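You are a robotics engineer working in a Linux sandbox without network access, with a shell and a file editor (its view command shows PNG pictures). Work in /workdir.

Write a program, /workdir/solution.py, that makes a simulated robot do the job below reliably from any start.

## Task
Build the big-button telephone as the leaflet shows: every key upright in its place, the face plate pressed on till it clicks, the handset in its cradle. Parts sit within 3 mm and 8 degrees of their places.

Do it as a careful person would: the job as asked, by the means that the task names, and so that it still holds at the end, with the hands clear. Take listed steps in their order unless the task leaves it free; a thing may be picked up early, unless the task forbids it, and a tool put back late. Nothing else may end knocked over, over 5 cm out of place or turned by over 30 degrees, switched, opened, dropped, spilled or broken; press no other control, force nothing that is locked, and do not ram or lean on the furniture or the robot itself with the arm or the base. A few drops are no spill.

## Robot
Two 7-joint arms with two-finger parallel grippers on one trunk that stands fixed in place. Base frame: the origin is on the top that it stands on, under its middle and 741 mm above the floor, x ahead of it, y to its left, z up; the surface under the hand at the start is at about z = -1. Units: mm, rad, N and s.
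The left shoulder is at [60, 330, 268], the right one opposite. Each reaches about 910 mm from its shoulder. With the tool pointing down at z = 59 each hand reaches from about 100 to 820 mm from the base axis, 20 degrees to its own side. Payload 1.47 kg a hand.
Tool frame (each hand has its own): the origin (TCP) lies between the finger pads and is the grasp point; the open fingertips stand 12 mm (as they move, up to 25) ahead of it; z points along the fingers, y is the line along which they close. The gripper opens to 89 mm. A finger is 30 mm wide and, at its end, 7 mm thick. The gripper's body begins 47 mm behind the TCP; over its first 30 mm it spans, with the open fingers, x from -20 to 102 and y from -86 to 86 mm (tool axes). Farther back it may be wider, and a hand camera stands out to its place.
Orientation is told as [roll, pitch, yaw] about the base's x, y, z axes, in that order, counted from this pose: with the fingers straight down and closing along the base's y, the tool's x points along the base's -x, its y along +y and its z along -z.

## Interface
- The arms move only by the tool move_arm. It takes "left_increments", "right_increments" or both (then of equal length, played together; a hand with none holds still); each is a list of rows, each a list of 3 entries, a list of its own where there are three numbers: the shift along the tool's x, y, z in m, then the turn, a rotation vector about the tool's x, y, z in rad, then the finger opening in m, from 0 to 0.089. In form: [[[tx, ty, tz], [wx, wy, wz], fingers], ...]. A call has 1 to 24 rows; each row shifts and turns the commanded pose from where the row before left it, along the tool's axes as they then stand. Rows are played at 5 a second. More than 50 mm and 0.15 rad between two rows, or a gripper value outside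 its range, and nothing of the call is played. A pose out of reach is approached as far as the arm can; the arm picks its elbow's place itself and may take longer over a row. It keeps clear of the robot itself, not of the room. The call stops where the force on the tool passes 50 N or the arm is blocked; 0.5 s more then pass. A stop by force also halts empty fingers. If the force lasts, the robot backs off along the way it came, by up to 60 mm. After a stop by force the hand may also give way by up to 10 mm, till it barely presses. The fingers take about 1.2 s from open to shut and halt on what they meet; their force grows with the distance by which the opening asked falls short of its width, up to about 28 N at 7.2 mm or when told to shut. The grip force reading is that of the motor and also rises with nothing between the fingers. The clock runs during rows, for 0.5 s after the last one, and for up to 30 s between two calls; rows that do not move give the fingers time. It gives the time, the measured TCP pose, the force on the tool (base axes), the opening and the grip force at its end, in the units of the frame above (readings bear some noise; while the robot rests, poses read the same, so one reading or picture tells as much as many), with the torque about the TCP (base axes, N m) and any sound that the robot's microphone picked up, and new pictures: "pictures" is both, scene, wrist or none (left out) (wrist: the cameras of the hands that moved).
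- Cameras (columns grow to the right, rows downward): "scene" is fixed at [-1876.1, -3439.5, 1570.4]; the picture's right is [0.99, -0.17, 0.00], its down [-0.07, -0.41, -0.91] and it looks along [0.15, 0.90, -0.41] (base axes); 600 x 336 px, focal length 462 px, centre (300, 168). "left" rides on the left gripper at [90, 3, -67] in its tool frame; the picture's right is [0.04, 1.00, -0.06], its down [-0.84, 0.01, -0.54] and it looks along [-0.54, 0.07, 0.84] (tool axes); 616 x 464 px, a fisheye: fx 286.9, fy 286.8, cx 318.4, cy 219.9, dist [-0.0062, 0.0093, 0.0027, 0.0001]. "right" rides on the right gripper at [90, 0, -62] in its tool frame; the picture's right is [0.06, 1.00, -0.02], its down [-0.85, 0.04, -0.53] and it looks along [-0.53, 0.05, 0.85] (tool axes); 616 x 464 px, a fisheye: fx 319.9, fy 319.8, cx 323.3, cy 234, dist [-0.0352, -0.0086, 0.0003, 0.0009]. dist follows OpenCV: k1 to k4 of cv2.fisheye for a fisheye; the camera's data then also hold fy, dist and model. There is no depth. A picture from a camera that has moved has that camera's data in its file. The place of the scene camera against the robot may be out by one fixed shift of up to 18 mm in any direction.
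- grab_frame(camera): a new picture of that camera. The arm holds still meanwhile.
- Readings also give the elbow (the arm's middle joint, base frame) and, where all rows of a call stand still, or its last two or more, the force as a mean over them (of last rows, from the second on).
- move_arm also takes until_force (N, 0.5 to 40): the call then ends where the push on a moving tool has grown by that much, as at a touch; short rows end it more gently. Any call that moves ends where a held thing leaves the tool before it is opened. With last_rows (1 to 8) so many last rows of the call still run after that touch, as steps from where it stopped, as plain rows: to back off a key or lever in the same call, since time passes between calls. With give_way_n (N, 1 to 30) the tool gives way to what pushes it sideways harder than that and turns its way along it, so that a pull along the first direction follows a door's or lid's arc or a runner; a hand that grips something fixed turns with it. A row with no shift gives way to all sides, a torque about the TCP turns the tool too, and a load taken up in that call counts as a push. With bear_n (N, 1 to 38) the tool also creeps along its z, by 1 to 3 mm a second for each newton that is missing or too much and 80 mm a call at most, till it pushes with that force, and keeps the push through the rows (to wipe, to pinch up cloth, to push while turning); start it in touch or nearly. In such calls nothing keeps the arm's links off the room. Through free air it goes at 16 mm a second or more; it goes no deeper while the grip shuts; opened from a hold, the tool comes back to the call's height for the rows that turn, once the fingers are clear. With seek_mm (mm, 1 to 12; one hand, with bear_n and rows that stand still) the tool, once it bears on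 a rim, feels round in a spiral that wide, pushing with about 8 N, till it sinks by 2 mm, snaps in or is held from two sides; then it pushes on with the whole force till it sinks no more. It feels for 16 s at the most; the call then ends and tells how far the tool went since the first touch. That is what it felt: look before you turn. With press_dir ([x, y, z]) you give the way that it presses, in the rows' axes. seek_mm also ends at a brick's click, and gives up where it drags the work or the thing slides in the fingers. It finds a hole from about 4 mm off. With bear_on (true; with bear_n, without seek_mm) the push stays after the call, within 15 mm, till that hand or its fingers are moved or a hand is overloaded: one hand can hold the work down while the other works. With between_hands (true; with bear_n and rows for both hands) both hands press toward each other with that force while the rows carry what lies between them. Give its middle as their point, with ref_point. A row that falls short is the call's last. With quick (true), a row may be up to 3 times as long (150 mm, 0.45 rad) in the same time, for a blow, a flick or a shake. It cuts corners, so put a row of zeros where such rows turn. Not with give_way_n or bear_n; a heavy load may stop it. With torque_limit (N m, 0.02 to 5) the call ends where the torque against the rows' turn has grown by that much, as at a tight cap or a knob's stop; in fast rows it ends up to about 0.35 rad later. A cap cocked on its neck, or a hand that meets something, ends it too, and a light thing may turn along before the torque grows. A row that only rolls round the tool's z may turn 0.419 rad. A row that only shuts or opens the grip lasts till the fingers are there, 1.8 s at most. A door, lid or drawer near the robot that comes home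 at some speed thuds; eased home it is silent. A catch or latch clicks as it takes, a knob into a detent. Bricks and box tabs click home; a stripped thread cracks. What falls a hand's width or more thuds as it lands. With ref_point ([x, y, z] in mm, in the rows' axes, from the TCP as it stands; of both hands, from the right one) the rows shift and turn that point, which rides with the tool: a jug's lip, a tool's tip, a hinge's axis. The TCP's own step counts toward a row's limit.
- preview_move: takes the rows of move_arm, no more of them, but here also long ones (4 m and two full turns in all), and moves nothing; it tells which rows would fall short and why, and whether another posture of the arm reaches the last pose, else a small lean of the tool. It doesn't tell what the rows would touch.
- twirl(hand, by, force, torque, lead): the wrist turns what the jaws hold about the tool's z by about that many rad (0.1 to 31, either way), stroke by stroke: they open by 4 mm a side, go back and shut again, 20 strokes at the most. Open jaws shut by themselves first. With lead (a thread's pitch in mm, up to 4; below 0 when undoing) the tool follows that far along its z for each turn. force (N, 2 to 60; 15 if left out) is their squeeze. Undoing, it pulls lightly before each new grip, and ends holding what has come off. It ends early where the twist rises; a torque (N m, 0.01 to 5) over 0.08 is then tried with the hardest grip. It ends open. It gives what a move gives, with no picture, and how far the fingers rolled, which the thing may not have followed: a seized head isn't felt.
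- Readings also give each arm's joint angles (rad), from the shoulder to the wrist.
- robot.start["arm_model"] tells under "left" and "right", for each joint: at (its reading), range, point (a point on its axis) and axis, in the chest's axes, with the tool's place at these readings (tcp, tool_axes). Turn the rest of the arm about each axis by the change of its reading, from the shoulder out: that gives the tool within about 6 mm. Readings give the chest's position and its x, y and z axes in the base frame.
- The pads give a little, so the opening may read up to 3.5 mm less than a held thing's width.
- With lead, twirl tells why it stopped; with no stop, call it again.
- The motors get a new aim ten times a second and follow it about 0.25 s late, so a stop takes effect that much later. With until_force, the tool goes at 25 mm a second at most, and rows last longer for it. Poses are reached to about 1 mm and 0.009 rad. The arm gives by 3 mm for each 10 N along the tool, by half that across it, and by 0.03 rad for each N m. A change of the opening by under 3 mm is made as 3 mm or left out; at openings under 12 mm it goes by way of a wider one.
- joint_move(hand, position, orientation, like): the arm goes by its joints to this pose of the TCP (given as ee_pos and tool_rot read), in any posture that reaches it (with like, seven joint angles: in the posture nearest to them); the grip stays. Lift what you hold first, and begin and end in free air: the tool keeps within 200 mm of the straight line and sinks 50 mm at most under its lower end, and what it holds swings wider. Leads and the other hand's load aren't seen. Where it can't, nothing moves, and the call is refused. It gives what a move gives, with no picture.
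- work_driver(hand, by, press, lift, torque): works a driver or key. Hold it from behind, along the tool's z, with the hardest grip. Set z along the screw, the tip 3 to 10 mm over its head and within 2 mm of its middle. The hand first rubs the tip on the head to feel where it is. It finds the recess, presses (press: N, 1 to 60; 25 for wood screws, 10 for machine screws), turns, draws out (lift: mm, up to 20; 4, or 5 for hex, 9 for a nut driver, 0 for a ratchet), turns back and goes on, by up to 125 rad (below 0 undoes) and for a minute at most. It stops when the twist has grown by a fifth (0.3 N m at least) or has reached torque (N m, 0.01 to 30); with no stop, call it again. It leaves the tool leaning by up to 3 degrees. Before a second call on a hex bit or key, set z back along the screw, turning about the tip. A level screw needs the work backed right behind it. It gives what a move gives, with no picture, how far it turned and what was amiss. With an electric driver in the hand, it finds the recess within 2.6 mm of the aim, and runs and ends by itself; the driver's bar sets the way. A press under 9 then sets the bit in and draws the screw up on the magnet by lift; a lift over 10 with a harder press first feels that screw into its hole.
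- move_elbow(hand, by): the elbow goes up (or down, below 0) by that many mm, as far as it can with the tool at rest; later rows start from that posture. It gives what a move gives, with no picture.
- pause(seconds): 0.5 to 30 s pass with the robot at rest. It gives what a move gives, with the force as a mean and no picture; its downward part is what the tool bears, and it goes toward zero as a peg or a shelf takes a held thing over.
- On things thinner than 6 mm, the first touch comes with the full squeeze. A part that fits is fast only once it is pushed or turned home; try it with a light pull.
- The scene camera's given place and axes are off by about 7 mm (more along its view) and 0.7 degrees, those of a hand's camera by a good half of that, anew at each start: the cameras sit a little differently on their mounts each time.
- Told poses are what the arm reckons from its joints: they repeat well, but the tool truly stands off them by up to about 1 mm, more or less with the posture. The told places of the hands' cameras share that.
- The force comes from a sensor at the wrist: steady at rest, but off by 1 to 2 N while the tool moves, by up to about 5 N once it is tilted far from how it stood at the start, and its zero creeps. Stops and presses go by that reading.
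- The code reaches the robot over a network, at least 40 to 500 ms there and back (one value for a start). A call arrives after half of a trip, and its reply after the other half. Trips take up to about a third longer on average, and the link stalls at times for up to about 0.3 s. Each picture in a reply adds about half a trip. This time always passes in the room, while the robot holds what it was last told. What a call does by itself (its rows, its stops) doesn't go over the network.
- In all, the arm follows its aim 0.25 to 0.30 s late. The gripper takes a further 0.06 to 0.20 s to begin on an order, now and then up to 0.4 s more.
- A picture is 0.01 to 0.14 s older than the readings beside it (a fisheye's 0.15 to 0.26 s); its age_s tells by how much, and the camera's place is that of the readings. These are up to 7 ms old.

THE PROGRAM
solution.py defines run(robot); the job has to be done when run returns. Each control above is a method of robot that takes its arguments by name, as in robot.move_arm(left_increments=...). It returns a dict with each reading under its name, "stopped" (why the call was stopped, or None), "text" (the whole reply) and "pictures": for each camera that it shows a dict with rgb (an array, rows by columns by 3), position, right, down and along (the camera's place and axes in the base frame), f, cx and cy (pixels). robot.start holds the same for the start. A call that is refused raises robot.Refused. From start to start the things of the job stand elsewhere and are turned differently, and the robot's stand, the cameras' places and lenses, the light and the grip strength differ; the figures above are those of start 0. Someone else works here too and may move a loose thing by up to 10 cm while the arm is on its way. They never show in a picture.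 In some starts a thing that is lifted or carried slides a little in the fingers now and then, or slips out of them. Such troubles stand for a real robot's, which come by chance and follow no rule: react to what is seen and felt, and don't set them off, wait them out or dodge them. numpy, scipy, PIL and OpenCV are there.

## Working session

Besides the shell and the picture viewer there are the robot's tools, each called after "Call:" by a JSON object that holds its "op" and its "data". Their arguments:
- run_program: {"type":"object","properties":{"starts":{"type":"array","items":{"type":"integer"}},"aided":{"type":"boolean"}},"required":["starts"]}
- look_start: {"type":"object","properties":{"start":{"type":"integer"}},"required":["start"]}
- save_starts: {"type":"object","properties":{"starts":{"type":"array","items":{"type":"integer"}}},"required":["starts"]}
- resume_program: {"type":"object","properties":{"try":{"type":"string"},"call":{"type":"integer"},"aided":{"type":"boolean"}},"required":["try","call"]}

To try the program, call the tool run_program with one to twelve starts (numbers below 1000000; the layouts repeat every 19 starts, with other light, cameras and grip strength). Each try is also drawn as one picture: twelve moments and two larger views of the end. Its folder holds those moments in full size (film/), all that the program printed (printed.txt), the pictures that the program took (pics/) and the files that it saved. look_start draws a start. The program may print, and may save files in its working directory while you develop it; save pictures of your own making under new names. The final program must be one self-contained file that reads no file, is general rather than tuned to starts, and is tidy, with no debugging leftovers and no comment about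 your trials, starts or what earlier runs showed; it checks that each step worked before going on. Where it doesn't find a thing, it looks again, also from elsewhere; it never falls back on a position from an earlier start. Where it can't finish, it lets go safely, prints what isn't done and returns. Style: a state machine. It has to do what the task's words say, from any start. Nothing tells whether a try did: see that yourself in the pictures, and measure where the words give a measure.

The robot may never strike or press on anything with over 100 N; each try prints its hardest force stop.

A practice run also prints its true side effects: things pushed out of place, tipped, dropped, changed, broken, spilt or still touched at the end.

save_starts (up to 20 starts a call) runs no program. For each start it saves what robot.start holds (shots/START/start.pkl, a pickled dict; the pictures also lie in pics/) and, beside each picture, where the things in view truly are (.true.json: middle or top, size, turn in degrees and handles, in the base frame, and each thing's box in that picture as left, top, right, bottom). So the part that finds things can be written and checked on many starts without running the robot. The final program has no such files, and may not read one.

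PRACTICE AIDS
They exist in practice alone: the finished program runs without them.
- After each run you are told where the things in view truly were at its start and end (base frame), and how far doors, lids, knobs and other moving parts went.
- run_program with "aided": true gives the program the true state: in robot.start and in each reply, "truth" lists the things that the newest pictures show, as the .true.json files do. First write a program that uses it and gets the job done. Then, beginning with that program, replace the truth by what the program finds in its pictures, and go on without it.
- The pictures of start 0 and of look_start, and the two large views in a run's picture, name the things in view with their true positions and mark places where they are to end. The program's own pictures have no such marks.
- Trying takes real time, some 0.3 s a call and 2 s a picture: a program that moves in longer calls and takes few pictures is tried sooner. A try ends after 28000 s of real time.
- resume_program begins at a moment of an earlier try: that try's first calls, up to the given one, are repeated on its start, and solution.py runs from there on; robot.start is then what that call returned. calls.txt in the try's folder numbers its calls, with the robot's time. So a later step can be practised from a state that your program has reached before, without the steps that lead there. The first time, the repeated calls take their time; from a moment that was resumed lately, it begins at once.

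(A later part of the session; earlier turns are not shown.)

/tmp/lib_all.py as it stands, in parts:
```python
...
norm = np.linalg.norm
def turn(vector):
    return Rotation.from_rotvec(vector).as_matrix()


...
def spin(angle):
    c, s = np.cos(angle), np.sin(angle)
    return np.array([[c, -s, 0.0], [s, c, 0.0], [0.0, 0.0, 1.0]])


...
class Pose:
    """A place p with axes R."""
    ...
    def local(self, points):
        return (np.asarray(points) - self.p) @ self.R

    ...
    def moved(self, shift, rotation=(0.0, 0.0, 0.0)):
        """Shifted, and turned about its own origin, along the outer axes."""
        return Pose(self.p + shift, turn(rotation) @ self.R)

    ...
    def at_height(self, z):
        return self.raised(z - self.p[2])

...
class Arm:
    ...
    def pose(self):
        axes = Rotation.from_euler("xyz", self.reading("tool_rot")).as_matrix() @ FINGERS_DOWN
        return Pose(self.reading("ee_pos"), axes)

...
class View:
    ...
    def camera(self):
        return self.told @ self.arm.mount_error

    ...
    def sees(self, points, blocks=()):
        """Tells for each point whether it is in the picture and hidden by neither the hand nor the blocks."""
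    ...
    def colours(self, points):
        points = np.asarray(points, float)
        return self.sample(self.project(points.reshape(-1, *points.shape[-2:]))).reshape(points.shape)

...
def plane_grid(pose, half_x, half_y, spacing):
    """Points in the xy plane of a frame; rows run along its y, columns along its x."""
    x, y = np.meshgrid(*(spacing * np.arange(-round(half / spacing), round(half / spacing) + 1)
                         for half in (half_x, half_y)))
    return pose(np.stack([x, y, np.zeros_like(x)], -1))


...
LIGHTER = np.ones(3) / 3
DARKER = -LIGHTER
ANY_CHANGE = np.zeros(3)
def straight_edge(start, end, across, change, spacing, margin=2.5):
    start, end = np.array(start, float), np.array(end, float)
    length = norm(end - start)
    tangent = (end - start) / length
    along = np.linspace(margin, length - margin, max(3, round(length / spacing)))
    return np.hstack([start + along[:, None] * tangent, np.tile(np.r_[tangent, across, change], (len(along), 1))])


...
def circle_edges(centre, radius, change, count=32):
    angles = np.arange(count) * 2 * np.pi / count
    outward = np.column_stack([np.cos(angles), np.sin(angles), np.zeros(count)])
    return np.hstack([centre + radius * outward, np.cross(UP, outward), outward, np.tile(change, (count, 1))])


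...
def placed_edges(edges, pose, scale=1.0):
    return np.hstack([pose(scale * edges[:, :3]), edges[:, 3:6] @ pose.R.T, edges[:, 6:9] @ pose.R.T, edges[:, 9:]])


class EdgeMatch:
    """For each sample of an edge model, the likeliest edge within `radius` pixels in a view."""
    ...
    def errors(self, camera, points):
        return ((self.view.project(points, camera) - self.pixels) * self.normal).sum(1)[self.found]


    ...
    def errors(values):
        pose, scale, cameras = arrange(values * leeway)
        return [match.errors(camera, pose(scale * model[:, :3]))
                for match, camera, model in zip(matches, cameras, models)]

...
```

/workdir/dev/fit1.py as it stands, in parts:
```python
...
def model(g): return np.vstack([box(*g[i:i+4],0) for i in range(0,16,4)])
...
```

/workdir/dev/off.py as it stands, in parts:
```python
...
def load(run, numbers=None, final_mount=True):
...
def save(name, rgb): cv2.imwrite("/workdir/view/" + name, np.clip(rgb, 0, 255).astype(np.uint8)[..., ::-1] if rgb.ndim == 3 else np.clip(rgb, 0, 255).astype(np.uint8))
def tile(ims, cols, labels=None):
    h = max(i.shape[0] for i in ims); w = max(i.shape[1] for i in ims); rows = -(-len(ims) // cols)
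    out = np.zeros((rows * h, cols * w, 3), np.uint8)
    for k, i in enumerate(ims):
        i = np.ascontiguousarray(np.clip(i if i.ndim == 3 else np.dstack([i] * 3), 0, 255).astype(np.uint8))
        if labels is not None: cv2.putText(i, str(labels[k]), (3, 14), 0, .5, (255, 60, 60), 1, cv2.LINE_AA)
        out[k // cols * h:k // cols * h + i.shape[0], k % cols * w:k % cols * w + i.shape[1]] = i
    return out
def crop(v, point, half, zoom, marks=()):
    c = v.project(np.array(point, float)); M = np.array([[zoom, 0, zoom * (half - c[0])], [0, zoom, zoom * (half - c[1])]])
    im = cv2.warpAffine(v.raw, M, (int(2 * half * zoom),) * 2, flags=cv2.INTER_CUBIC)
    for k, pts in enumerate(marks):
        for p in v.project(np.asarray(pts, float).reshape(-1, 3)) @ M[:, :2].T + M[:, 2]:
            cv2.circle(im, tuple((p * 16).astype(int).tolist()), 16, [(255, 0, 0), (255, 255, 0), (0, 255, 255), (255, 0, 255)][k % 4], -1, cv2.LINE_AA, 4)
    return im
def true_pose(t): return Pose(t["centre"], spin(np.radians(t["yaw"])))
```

View /workdir/view/a.png

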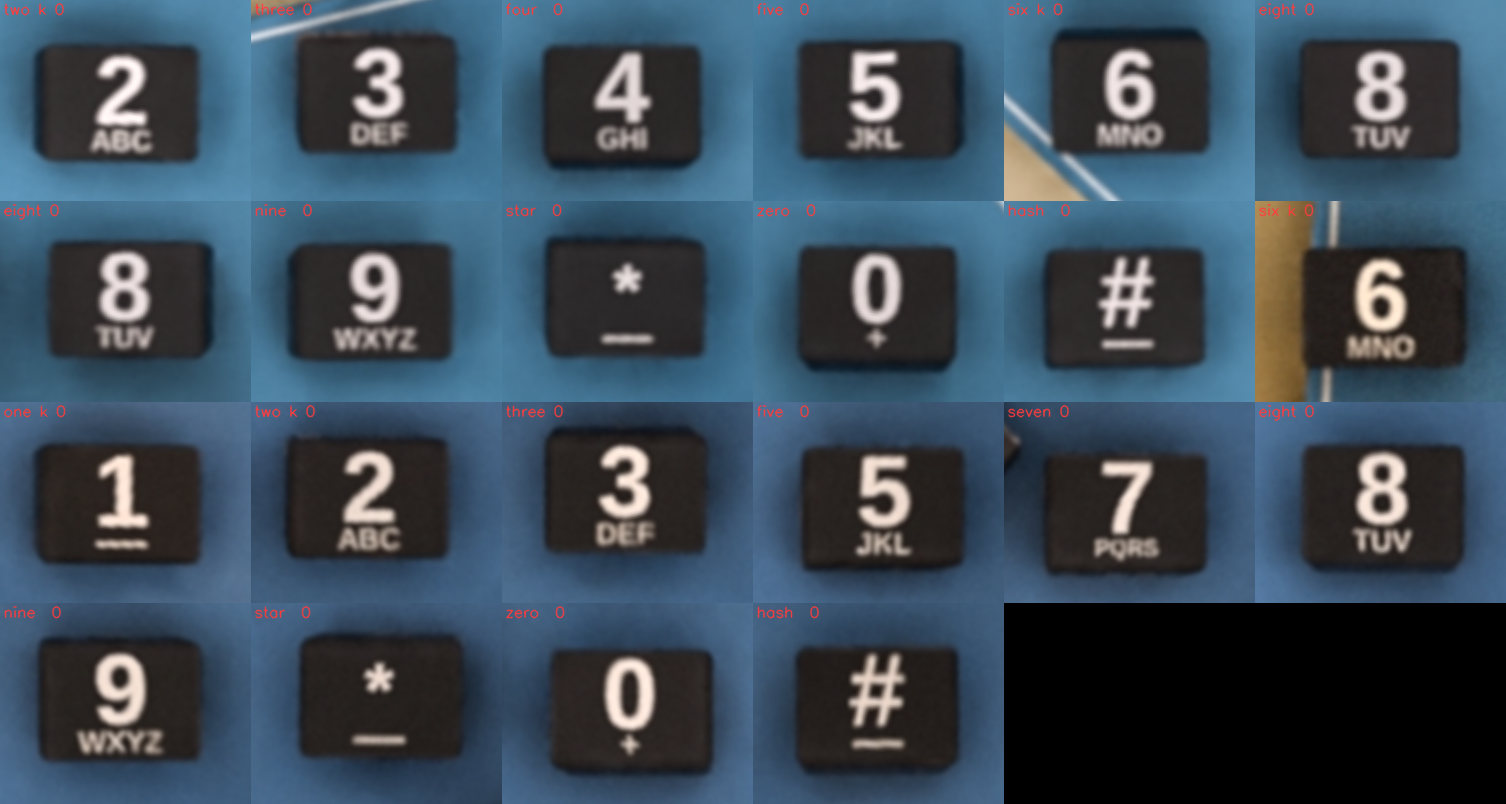

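```bash
cd /workdir; cat >> dev/off.py <<'EOF'
def ruled(v, P, hx, hy, sp, s=1.0, gain=1.0, every=10):
    """rectified picture in frame P (y up) with nominal-scale ticks"""
    im = np.ascontiguousarray(np.clip(v.colours(plane_grid(P, hx * s, hy * s, sp * s))[::-1] * gain, 0, 255).astype(np.uint8))
    h, w = im.shape[:2]
    for x in range(-int(hx // every) * every, int(hx) + 1, every):
        for y in range(-int(hy // every) * every, int(hy) + 1, every):
            cv2.circle(im, (int(round((w - 1) / 2 + x / sp)), int(round((h - 1) / 2 - y / sp))), 2 if x % 50 == 0 and y % 50 == 0 else 1, (255, 255, 0) if x == 0 or y == 0 else (255, 0, 0), -1)
    return im
EOF
cat > /tmp/a.py <<'EOF'
import sys; sys.path.insert(0, "/workdir/dev")
from off import *
V = load("008_start7"); W = load("008_start13")
ims = []
for VV, s, nb, nd in ((V, .994, (25, 26, 27), (28, 29, 30)), (W, 1.03, (23, 24, 25), (26, 27, 28))):
    for name, ns in (("telephone circuit board", nb), ("display module", nd)):
        for n in ns:
            v = VV[n]; t = v.truth[name]
            ims.append(ruled(v, true_pose(t).at_height(t["foot_top_z"][1]), 62, 36, .2, s, 1.5))
save("a.png", tile(ims, 3))
EOF
python3 /tmp/a.py | cut -c1-200
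```

```text
(no output)
```

View /workdir/view/a.png

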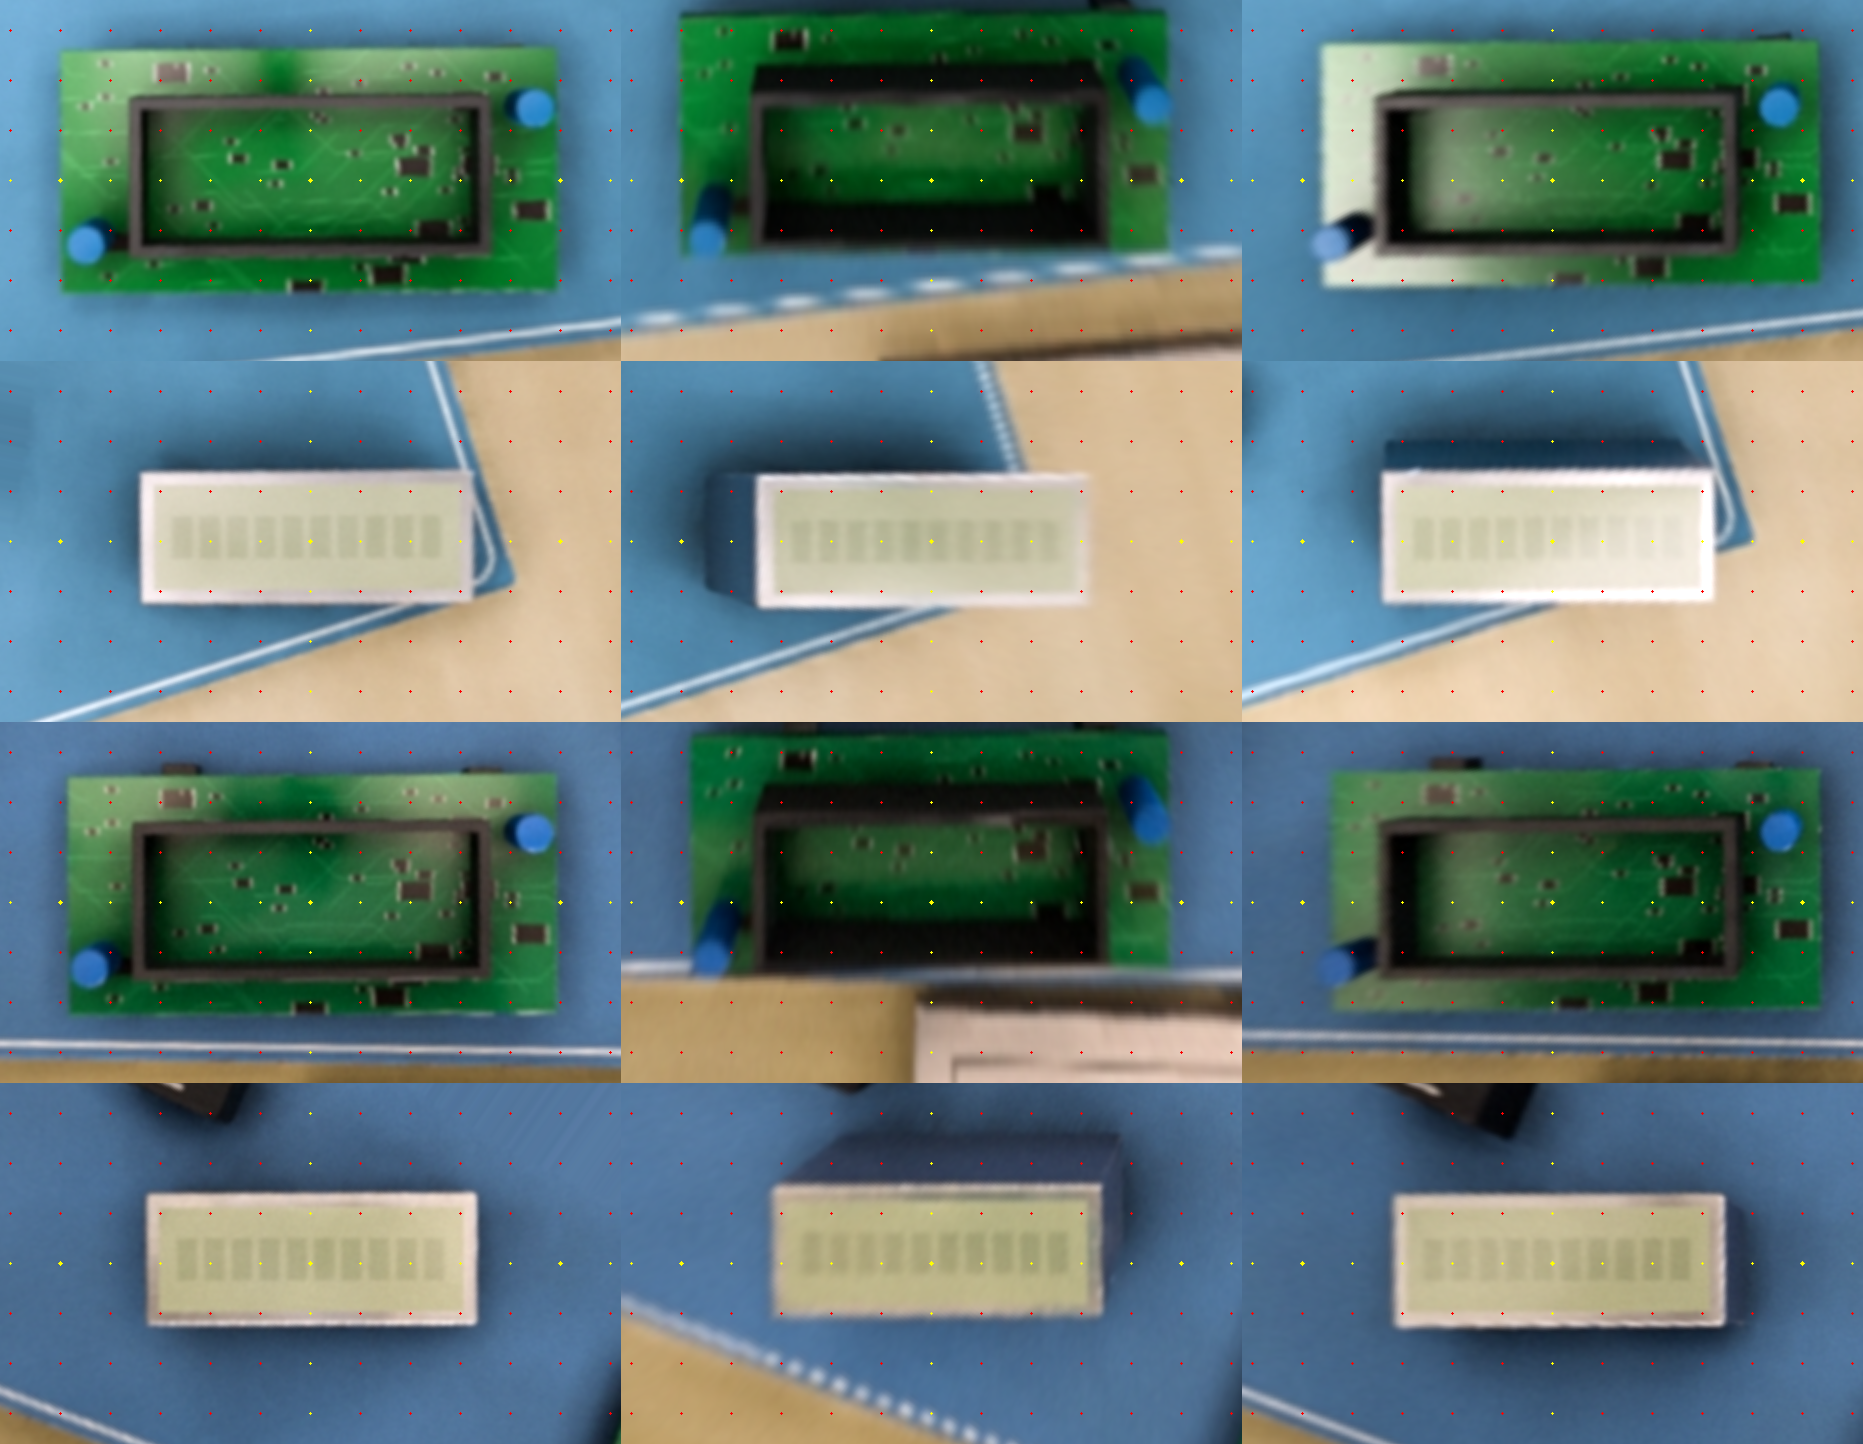

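```bash
cd /workdir; cat > /tmp/a.py <<'EOF'
import sys; sys.path.insert(0, "/workdir/dev")
from off import *
V = load("008_start7"); W = load("008_start13")
ims = []; lab = []
for VV, s, ns in ((V, .994, (11, 12, 13, 14)), (W, 1.03, (9, 10, 11, 12))):
    for n in ns:
        v = VV[n]; t = v.truth["cordless handset"]
        P = true_pose(t).at_height(t["foot_top_z"][1]) @ Pose(R=spin(np.pi / 2))
        e = P.local(v.camera.p)
        if abs(e[1]) > 60:
            sg = -np.sign(e[1])
            P = P @ Pose(R=spin(0 if sg > 0 else np.pi)) @ Pose((0, -23 * s, -20 * s), turn((np.pi / 2, 0, 0)))
        ims.append(ruled(v, P, 110, 36, .25, s, 1.1)); lab.append(str(e.round()))
save("a.png", tile(ims, 2, lab))
ims = []; lab = []
for VV, s in ((V, .994), (W, 1.03)):
    t = VV[max(VV)].truth["face plate"]
    for n in range(8):
        v = VV[n]; P = true_pose(t).at_height(t["foot_top_z"][0] + 3)
        if v.sees(plane_grid(P, 60, 87, 10)).mean() > .9 and len(ims) < 8:
            ims.append(ruled(v, P, 72, 100, .32, s, 1.2)); lab.append(str(P.local(v.camera.p).round()))
save("b.png", tile(ims, 4, lab))
EOF
python3 /tmp/a.py | cut -c1-200; python3 -c "
import json,glob
d=json.load(open(glob.glob('/workdir/shots/7/pics/*left*.true.json')[0])); print(type(d), d.keys() if isinstance(d,dict) else [ (list(x.keys())) for x in d[:2]])"
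```

```text
<class 'dict'> dict_keys(['time_s', 'things'])
```

View /workdir/view/a.png

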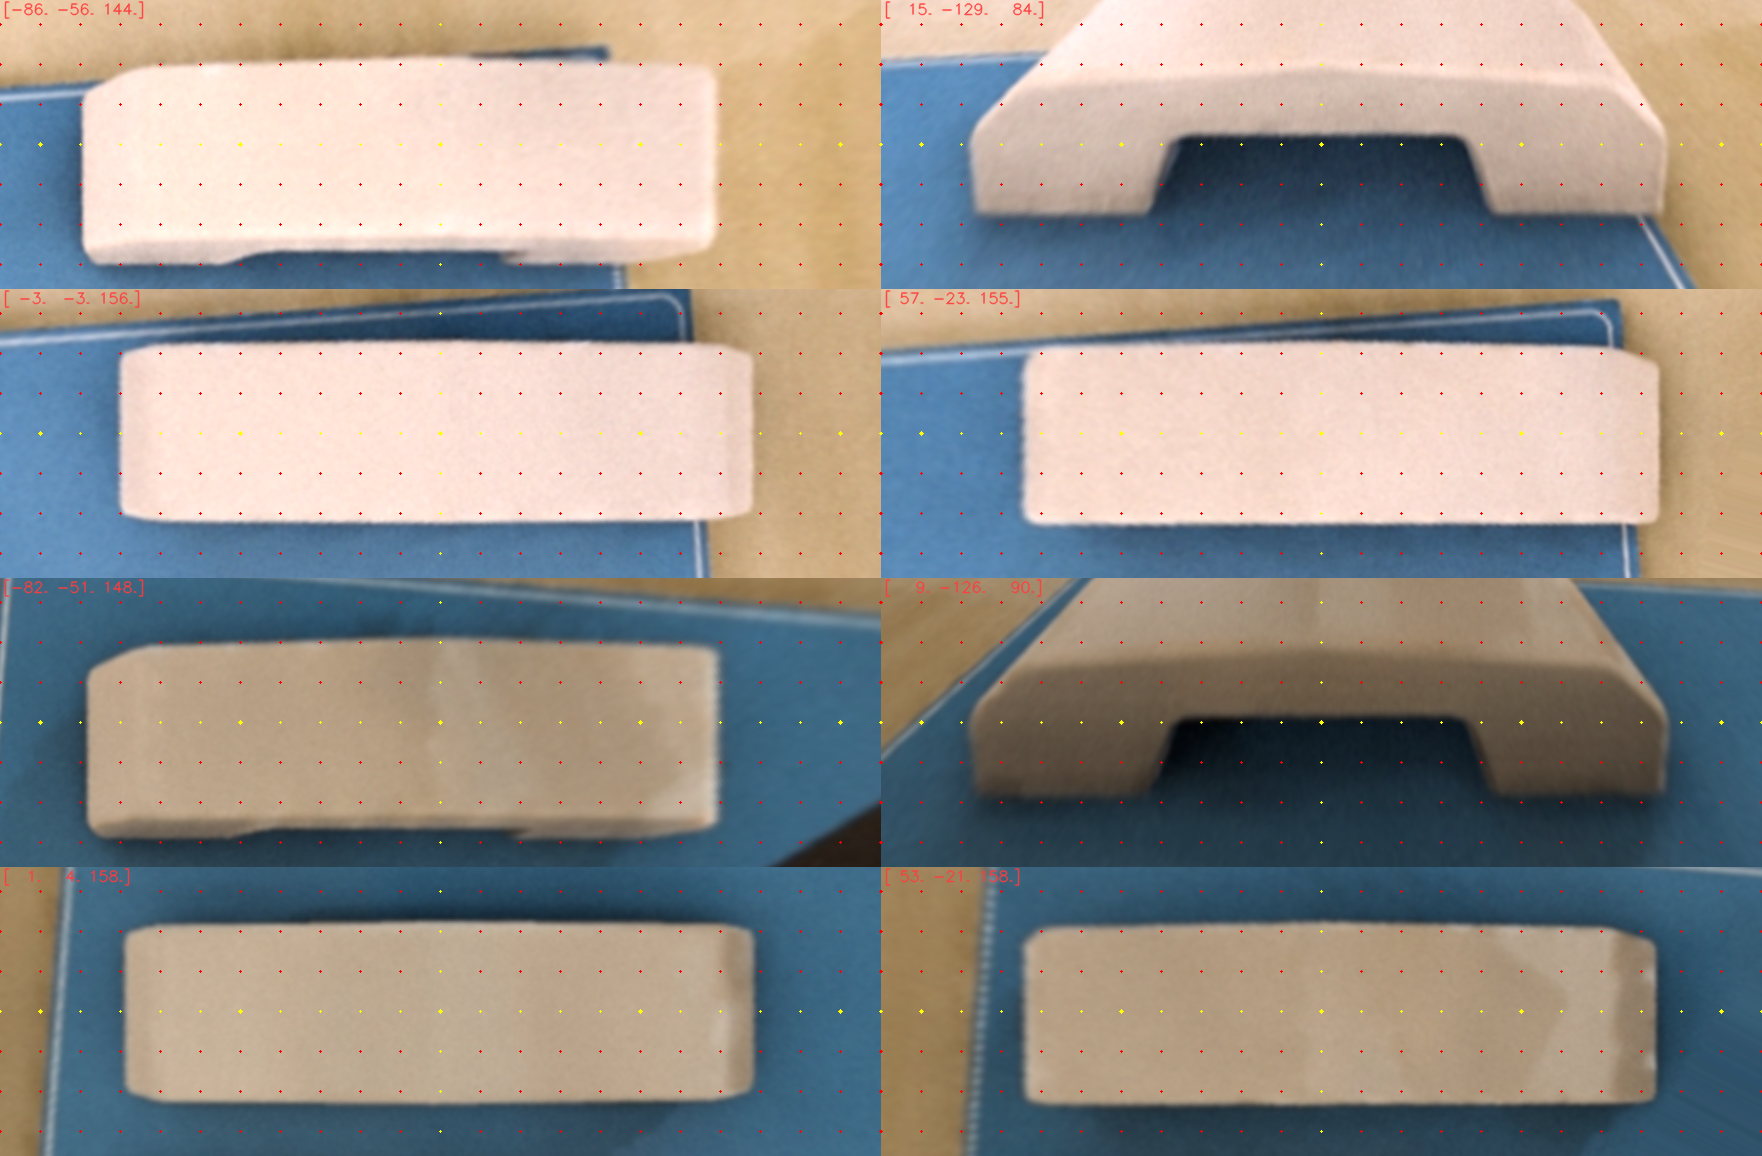

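View /workdir/view/b.png

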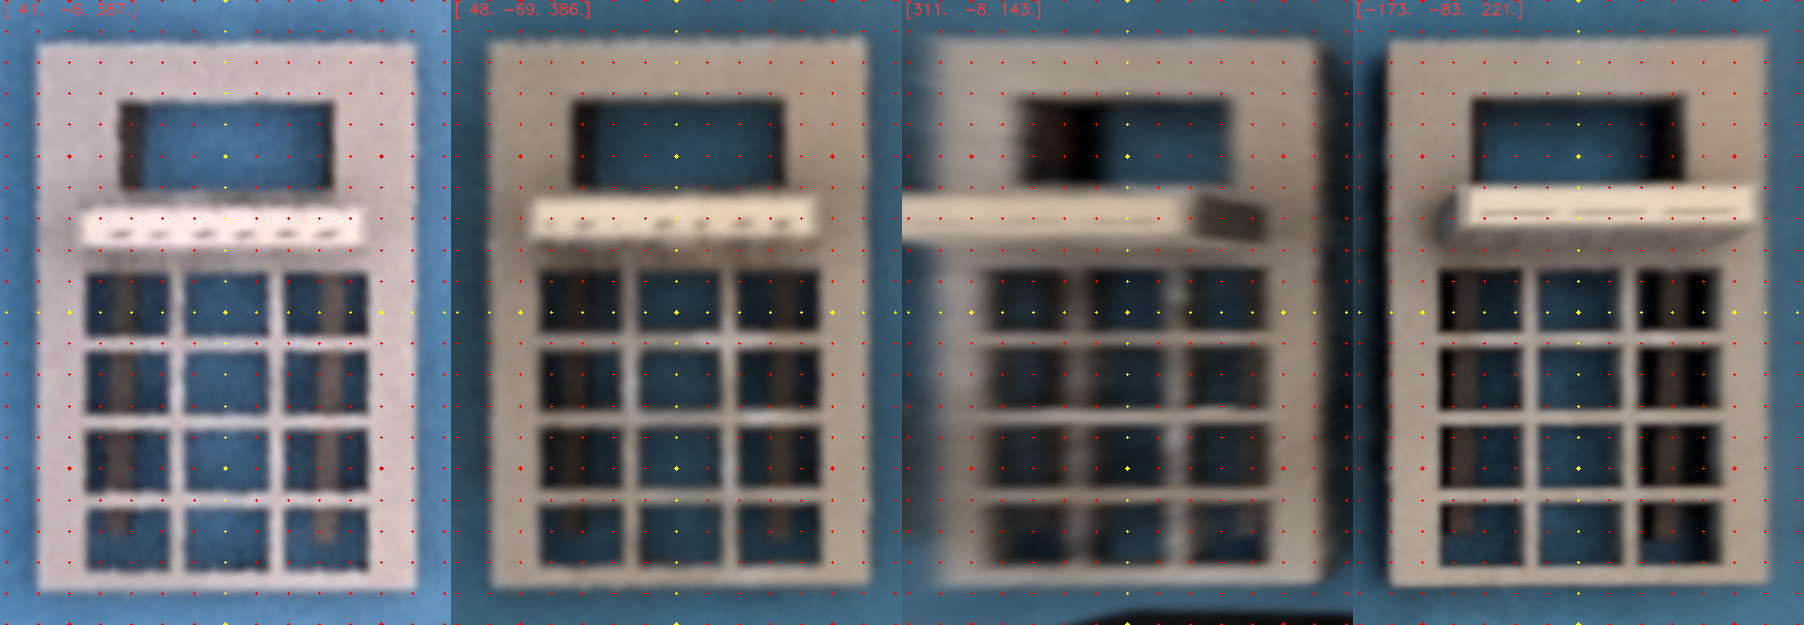

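```bash
cd /workdir; grep " mv " runs/008_start7/printed.txt | sed -n '20,44p' | cut -c7-110
cat > dev/dims.py <<'EOF'
import sys; sys.path.insert(0, "/workdir/dev")
from off import *
from scipy.optimize import least_squares
def fit_dims(views, pose, scale, model, p0, name="", out=None, half=120, zoom=2.5, tilt=1e-4):
    """model(params, eye_local) -> edges; z of the pose is fixed by a loose prior"""
    p0 = np.array(p0, float); x = np.r_[np.zeros(6), p0]
    P = lambda x: pose.moved(x[:3], x[3:6])
    sig = np.r_[3, 3, 3, tilt, tilt, .1, np.full(len(p0), 2.)]
    eyes = [pose.local(v.camera.p) / scale for v in views]
    for radius in (5, 3, 2, 2):
        E = [placed_edges(model(x[6:], e), P(x), scale) for e in eyes]; K = [v.sees(e[:, :3]) for v, e in zip(views, E)]
        M = [EdgeMatch(v, v.camera, e[k], radius) for v, e, k in zip(views, E, K)]
        f = lambda x: np.concatenate([m.errors(m.view.camera, P(x)(scale * model(x[6:], e)[k, :3])) for m, e, k in zip(M, eyes, K)] + [(x - np.r_[np.zeros(6), p0]) / sig * .3])
        r = least_squares(f, x, loss="cauchy", f_scale=.5, x_scale=sig); x = r.x
    print(name, P(x), "|", x[6:], "rms %.2f" % np.median(abs(r.fun)))
    if out is not None:
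        for v, e, k in zip(views, eyes, K): out.append(crop(v, P(x).p, half, zoom, [P(x)(scale * model(x[6:], e)[k, :3])]))
    return P(x), x[6:]
def rect(c, size, ch, n=(12, 8)):
    out = []
    for q in range(4):
        o, a, _ = spin(q * np.pi / 2).T; h = np.array([size[0] / 2, size[1] / 2, 0]); m = np.array(c) + o * h
        L = norm(a * h) * 2; out.append(straight_edge(m - a * h, m + a * h, o, ch, L / n[1 - q % 2]))
    return np.vstack(out)
if __name__ == "__main__":
    V = load("008_start7"); W = load("008_start13"); ims = []
    board = lambda p, e: np.vstack([rect((0, 0, -p[0]), p[1:3], ANY_CHANGE), rect((0, 0, 0), p[3:5], ANY_CHANGE), rect((0, 0, 0), p[5:7], ANY_CHANGE)] + [circle_edges(np.array([s * p[7], s * p[8], p[9]]), p[10], np.array([0, .5, -.8]), 10) for s in (1, -1)])
    disp = lambda p, e: np.vstack([rect((0, 0, 0), p[0:2], DARKER), rect((0, 0, 0), p[2:4], np.array([.3, -.8, .5]))])
    for VV, s, nb, nd in ((V, .9945, (25, 26, 27), (28, 29, 30)), (W, 1.03, (23, 24, 25), (26, 27, 28))):
        t = VV[nb[0]].truth["telephone circuit board"]
        fit_dims([VV[n] for n in nb], true_pose(t).at_height(t["foot_top_z"][1]), s, board, [8, 106, 52, 72.2, 32.4, 68, 28.2, 44.7, 14, 0, 3.7], "board", ims)
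        t = VV[nb[0]].truth["display module"]
        fit_dims([VV[n] for n in nd], true_pose(t).at_height(t["foot_top_z"][1]), s, disp, [67, 27, 61.6, 22], "disp")
    spk = lambda p, e: np.vstack([circle_edges(np.zeros(3), r, c) for r, c in zip(p, (DARKER, LIGHTER, DARKER))])
    t = V[8].truth["speaker capsule"]
    fit_dims([V[n] for n in (8, 9, 10)], true_pose(t).at_height(10), .9945, spk, [17.3, 15.3, 4.5], "spk", ims, 60, 5)
    plate = lambda p, e: np.vstack([rect((0, 0, 0), p[0:2], DARKER), rect((0, p[2], 0), p[3:5], LIGHTER)[:20]] + [rect((32 * i, p[5] + 25 * j, 0), p[6:8], LIGHTER, (3, 3)) for i in (-1, 0, 1) for j in (-1.5, -.5, .5, 1.5)] + [rect((0, p[8], p[9]), p[10:12], DARKER)])
    for VV, s, ns in ((V, .9945, (0, 10, 13, 14, 5)), (W, 1.03, (0, 7, 9, 12, 5))):
        t = VV[20].truth["face plate"]
        fit_dims([VV[n] for n in ns], true_pose(t).at_height(t["foot_top_z"][0] + 3), s, plate, [121, 175, 54, 68.5, 28.6, -34.3, 27.4, 20.6, 27, 13.5, 88, 12], "plate")
    save("a.png", tile(ims, 3))
EOF
python3 dev/dims.py
```

```text
mv l t53.6 n1 [534.6  97.8 346.9] rot [ -0.1 -45.7   0.2] e [-0.5 -0.2  0.7] F [0.2 0.  0.4] w 88.8 0.1 
mv l t56.5 n11 [329.7 461.1 330.3] rot [-0.1  0.  45.7] e [-0.3  1.1  0.3] F [0.  0.3 0.4] w 88.8 0.0 q 
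mv r t59.1 n10 [ 334.3 -169.3  319.2] rot [ -0.2  14.3 -11.5] e [ 0.3  0.2 -0.1] F [-0.1 -0.2  0.4] w 88
mv r t61.9 n11 [344.6  46.9  75.3] rot [ 0.1 28.8  0.1] e [-0.8 -0.4 -0.9] F [ 0.2 -0.2  0.7] w 88.8 0.2
mv r t65.4 n14 [291.9  67.4 106.8] rot [  0.2 -11.6 -80.1] e [-0.1  0.1 -0.4] F [ 0.  -0.3 -0.1] w 88.8 
mv r t68.6 n13 [285.6  55.2  87.3] rot [  -0.1    8.5 -160.4] e [0.4 0.4 0.1] F [ 0.  -0.4 -0.3] w 88.8 
mv r t74.2 n24 [ 179.1 -156.9  142.4] rot [-0.1 25.8  0. ] e [-0.1 -0.5 -0.3] F [-0.1 -0.1  0.4] w 88.8 
mv r t74.9 n1 [ 179.2 -156.8  142.4] rot [-0.1 25.8 -0.1] e [-0.  -0.4 -0.3] F [-0.1  0.   0.4] w 88.8 0
mv r t77.0 n7 [352.6 -76.1 151.5] rot [-0.2 17.1  0.1] e [0.1 0.3 0.4] F [-0.1 -0.1  0.4] w 88.8 0.1 q [
mv r t78.8 n6 [507.  -56.7 154.3] rot [ 0.1 14.6  0.1] e [ 0.4 -0.3 -0. ] F [-0.1 -0.1  0.3] w 88.8 0.0 
mv r t81.4 n10 [ 501.2 -345.5  154. ] rot [  0.   14.2 -17.1] e [-0.5  0.3 -0.3] F [ 0.1 -0.1  0.2] w 88
mv r t83.5 n7 [ 304.7 -350.3  151. ] rot [  0.   17.1 -22.7] e [-0.4 -0.1 -0.1] F [ 0.  -0.3  0.4] w 88.
mv r t86.1 n10 [ 528.2 -159.    74.5] rot [0.1 0.  5.7] e [-0.6  1.   0.2] F [-0.1 -0.3  0. ] w 88.8 0.0
mv r t87.5 n4 [ 449.5 -167.9   72.3] rot [ -0.1 -11.5   5.7] e [-0.3 -0.1 -0. ] F [ 0.1 -0.4 -0.1] w 88.
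mv r t90.3 n11 [ 466.5 -175.6   75.1] rot [ -0.1  -0.1 -57.2] e [0.1 0.  0.8] F [-0.2 -0.4  0.1] w 88.8 
mv r t92.5 n8 [ 541.3 -390.2   74.6] rot [  0.1   0.  -21.1] e [ 0.6  0.2 -0.2] F [ 0.  -0.2  0. ] w 88.
mv r t94.0 n4 [ 466.7 -360.7   72.7] rot [ -0.2 -11.4 -21.2] e [-0.1  0.8 -0.1] F [-0.1 -0.4 -0.2] w 88.
mv r t96.8 n11 [ 477.9 -376.2   75. ] rot [ -0.1  -0.2 -84.1] e [-0.2 -0.2  0.2] F [-0.2 -0.4  0. ] w 88
mv r t99.6 n11 [ 403.  -309.8   60.9] rot [  0.    0.1 -19.6] e [0.1 0.2 0.1] F [ 0.1 -0.3 -0.1] w 88.8 
mv r t102.1 n9 [251.2 -80.9  60.9] rot [ 0.2  0.  30.2] e [-0.5 -0.2  0.1] F [ 0.  -0.4  0. ] w 88.8 0.0
mv r t104.1 n7 [ 318.5 -263.8   60.7] rot [ 0.2  0.  -6.8] e [ 0.2 -0.4 -0.1] F [-0.1 -0.3 -0.2] w 88.8 
mv r t106.7 n10 [505.9 -14.3  61.1] rot [-0.1  0.  10.4] e [0.2 0.4 0.3] F [ 0.1 -0.1 -0.3] w 88.8 0.0 q
mv r t109.9 n13 [ 362.7 -421.6   60.4] rot [  0.1  -0.1 -39.2] e [-0.3 -0.  -0.4] F [ 0.1 -0.4  0. ] w 8
mv r t112.8 n11 [453.8 -77.5  61. ] rot [0.1 0.1 8.1] e [0.  0.3 0.2] F [-0.1 -0.3  0.1] w 88.8 0.1 q [ 
mv r t114.3 n4 [411.6 -73.5  61.1] rot [ 0.2 -0.1 12.2] e [ 0.1 -0.7  0.3] F [ 0.3 -0.3  0. ] w 88.8 0.1
board (463.4, -160.0, 15.0) yaw 88.4 tilt 0.0 | [  8.02 105.9   51.65  72.9   32.55  67.91  27.52  45.28  13.43  -0.13   3.75] rms 0.26
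disp (482.5, -360.1, 16.4) yaw -12.6 tilt 0.0 | [66.71 26.54 61.32 21.03] rms 0.35
board (495.9, -188.9, 17.6) yaw 88.4 tilt 0.0 | [  8.47 105.87  51.64  72.64  32.85  67.81  27.52  45.14  13.42  -0.34   3.81] rms 0.30
disp (469.3, -320.2, 18.2) yaw 108.2 tilt 0.0 | [67.01 26.93 61.87 21.27] rms 0.35
spk (421.3, 248.1, 9.7) yaw -113.8 tilt 0.0 | [17.21 15.22  4.29] rms 0.22
plate (266.2, 253.5, 8.8) yaw -82.9 tilt 0.0 | [121.55 175.8   54.73  69.05  28.95 -34.04  27.13  20.55  28.3   13.17  84.84  12.84] rms 0.22
plate (343.1, 255.5, 11.4) yaw -90.7 tilt 0.0 | [121.42 175.01  54.48  69.02  28.85 -33.81  27.11  20.38  27.72  12.64  85.13  11.71] rms 0.32
```

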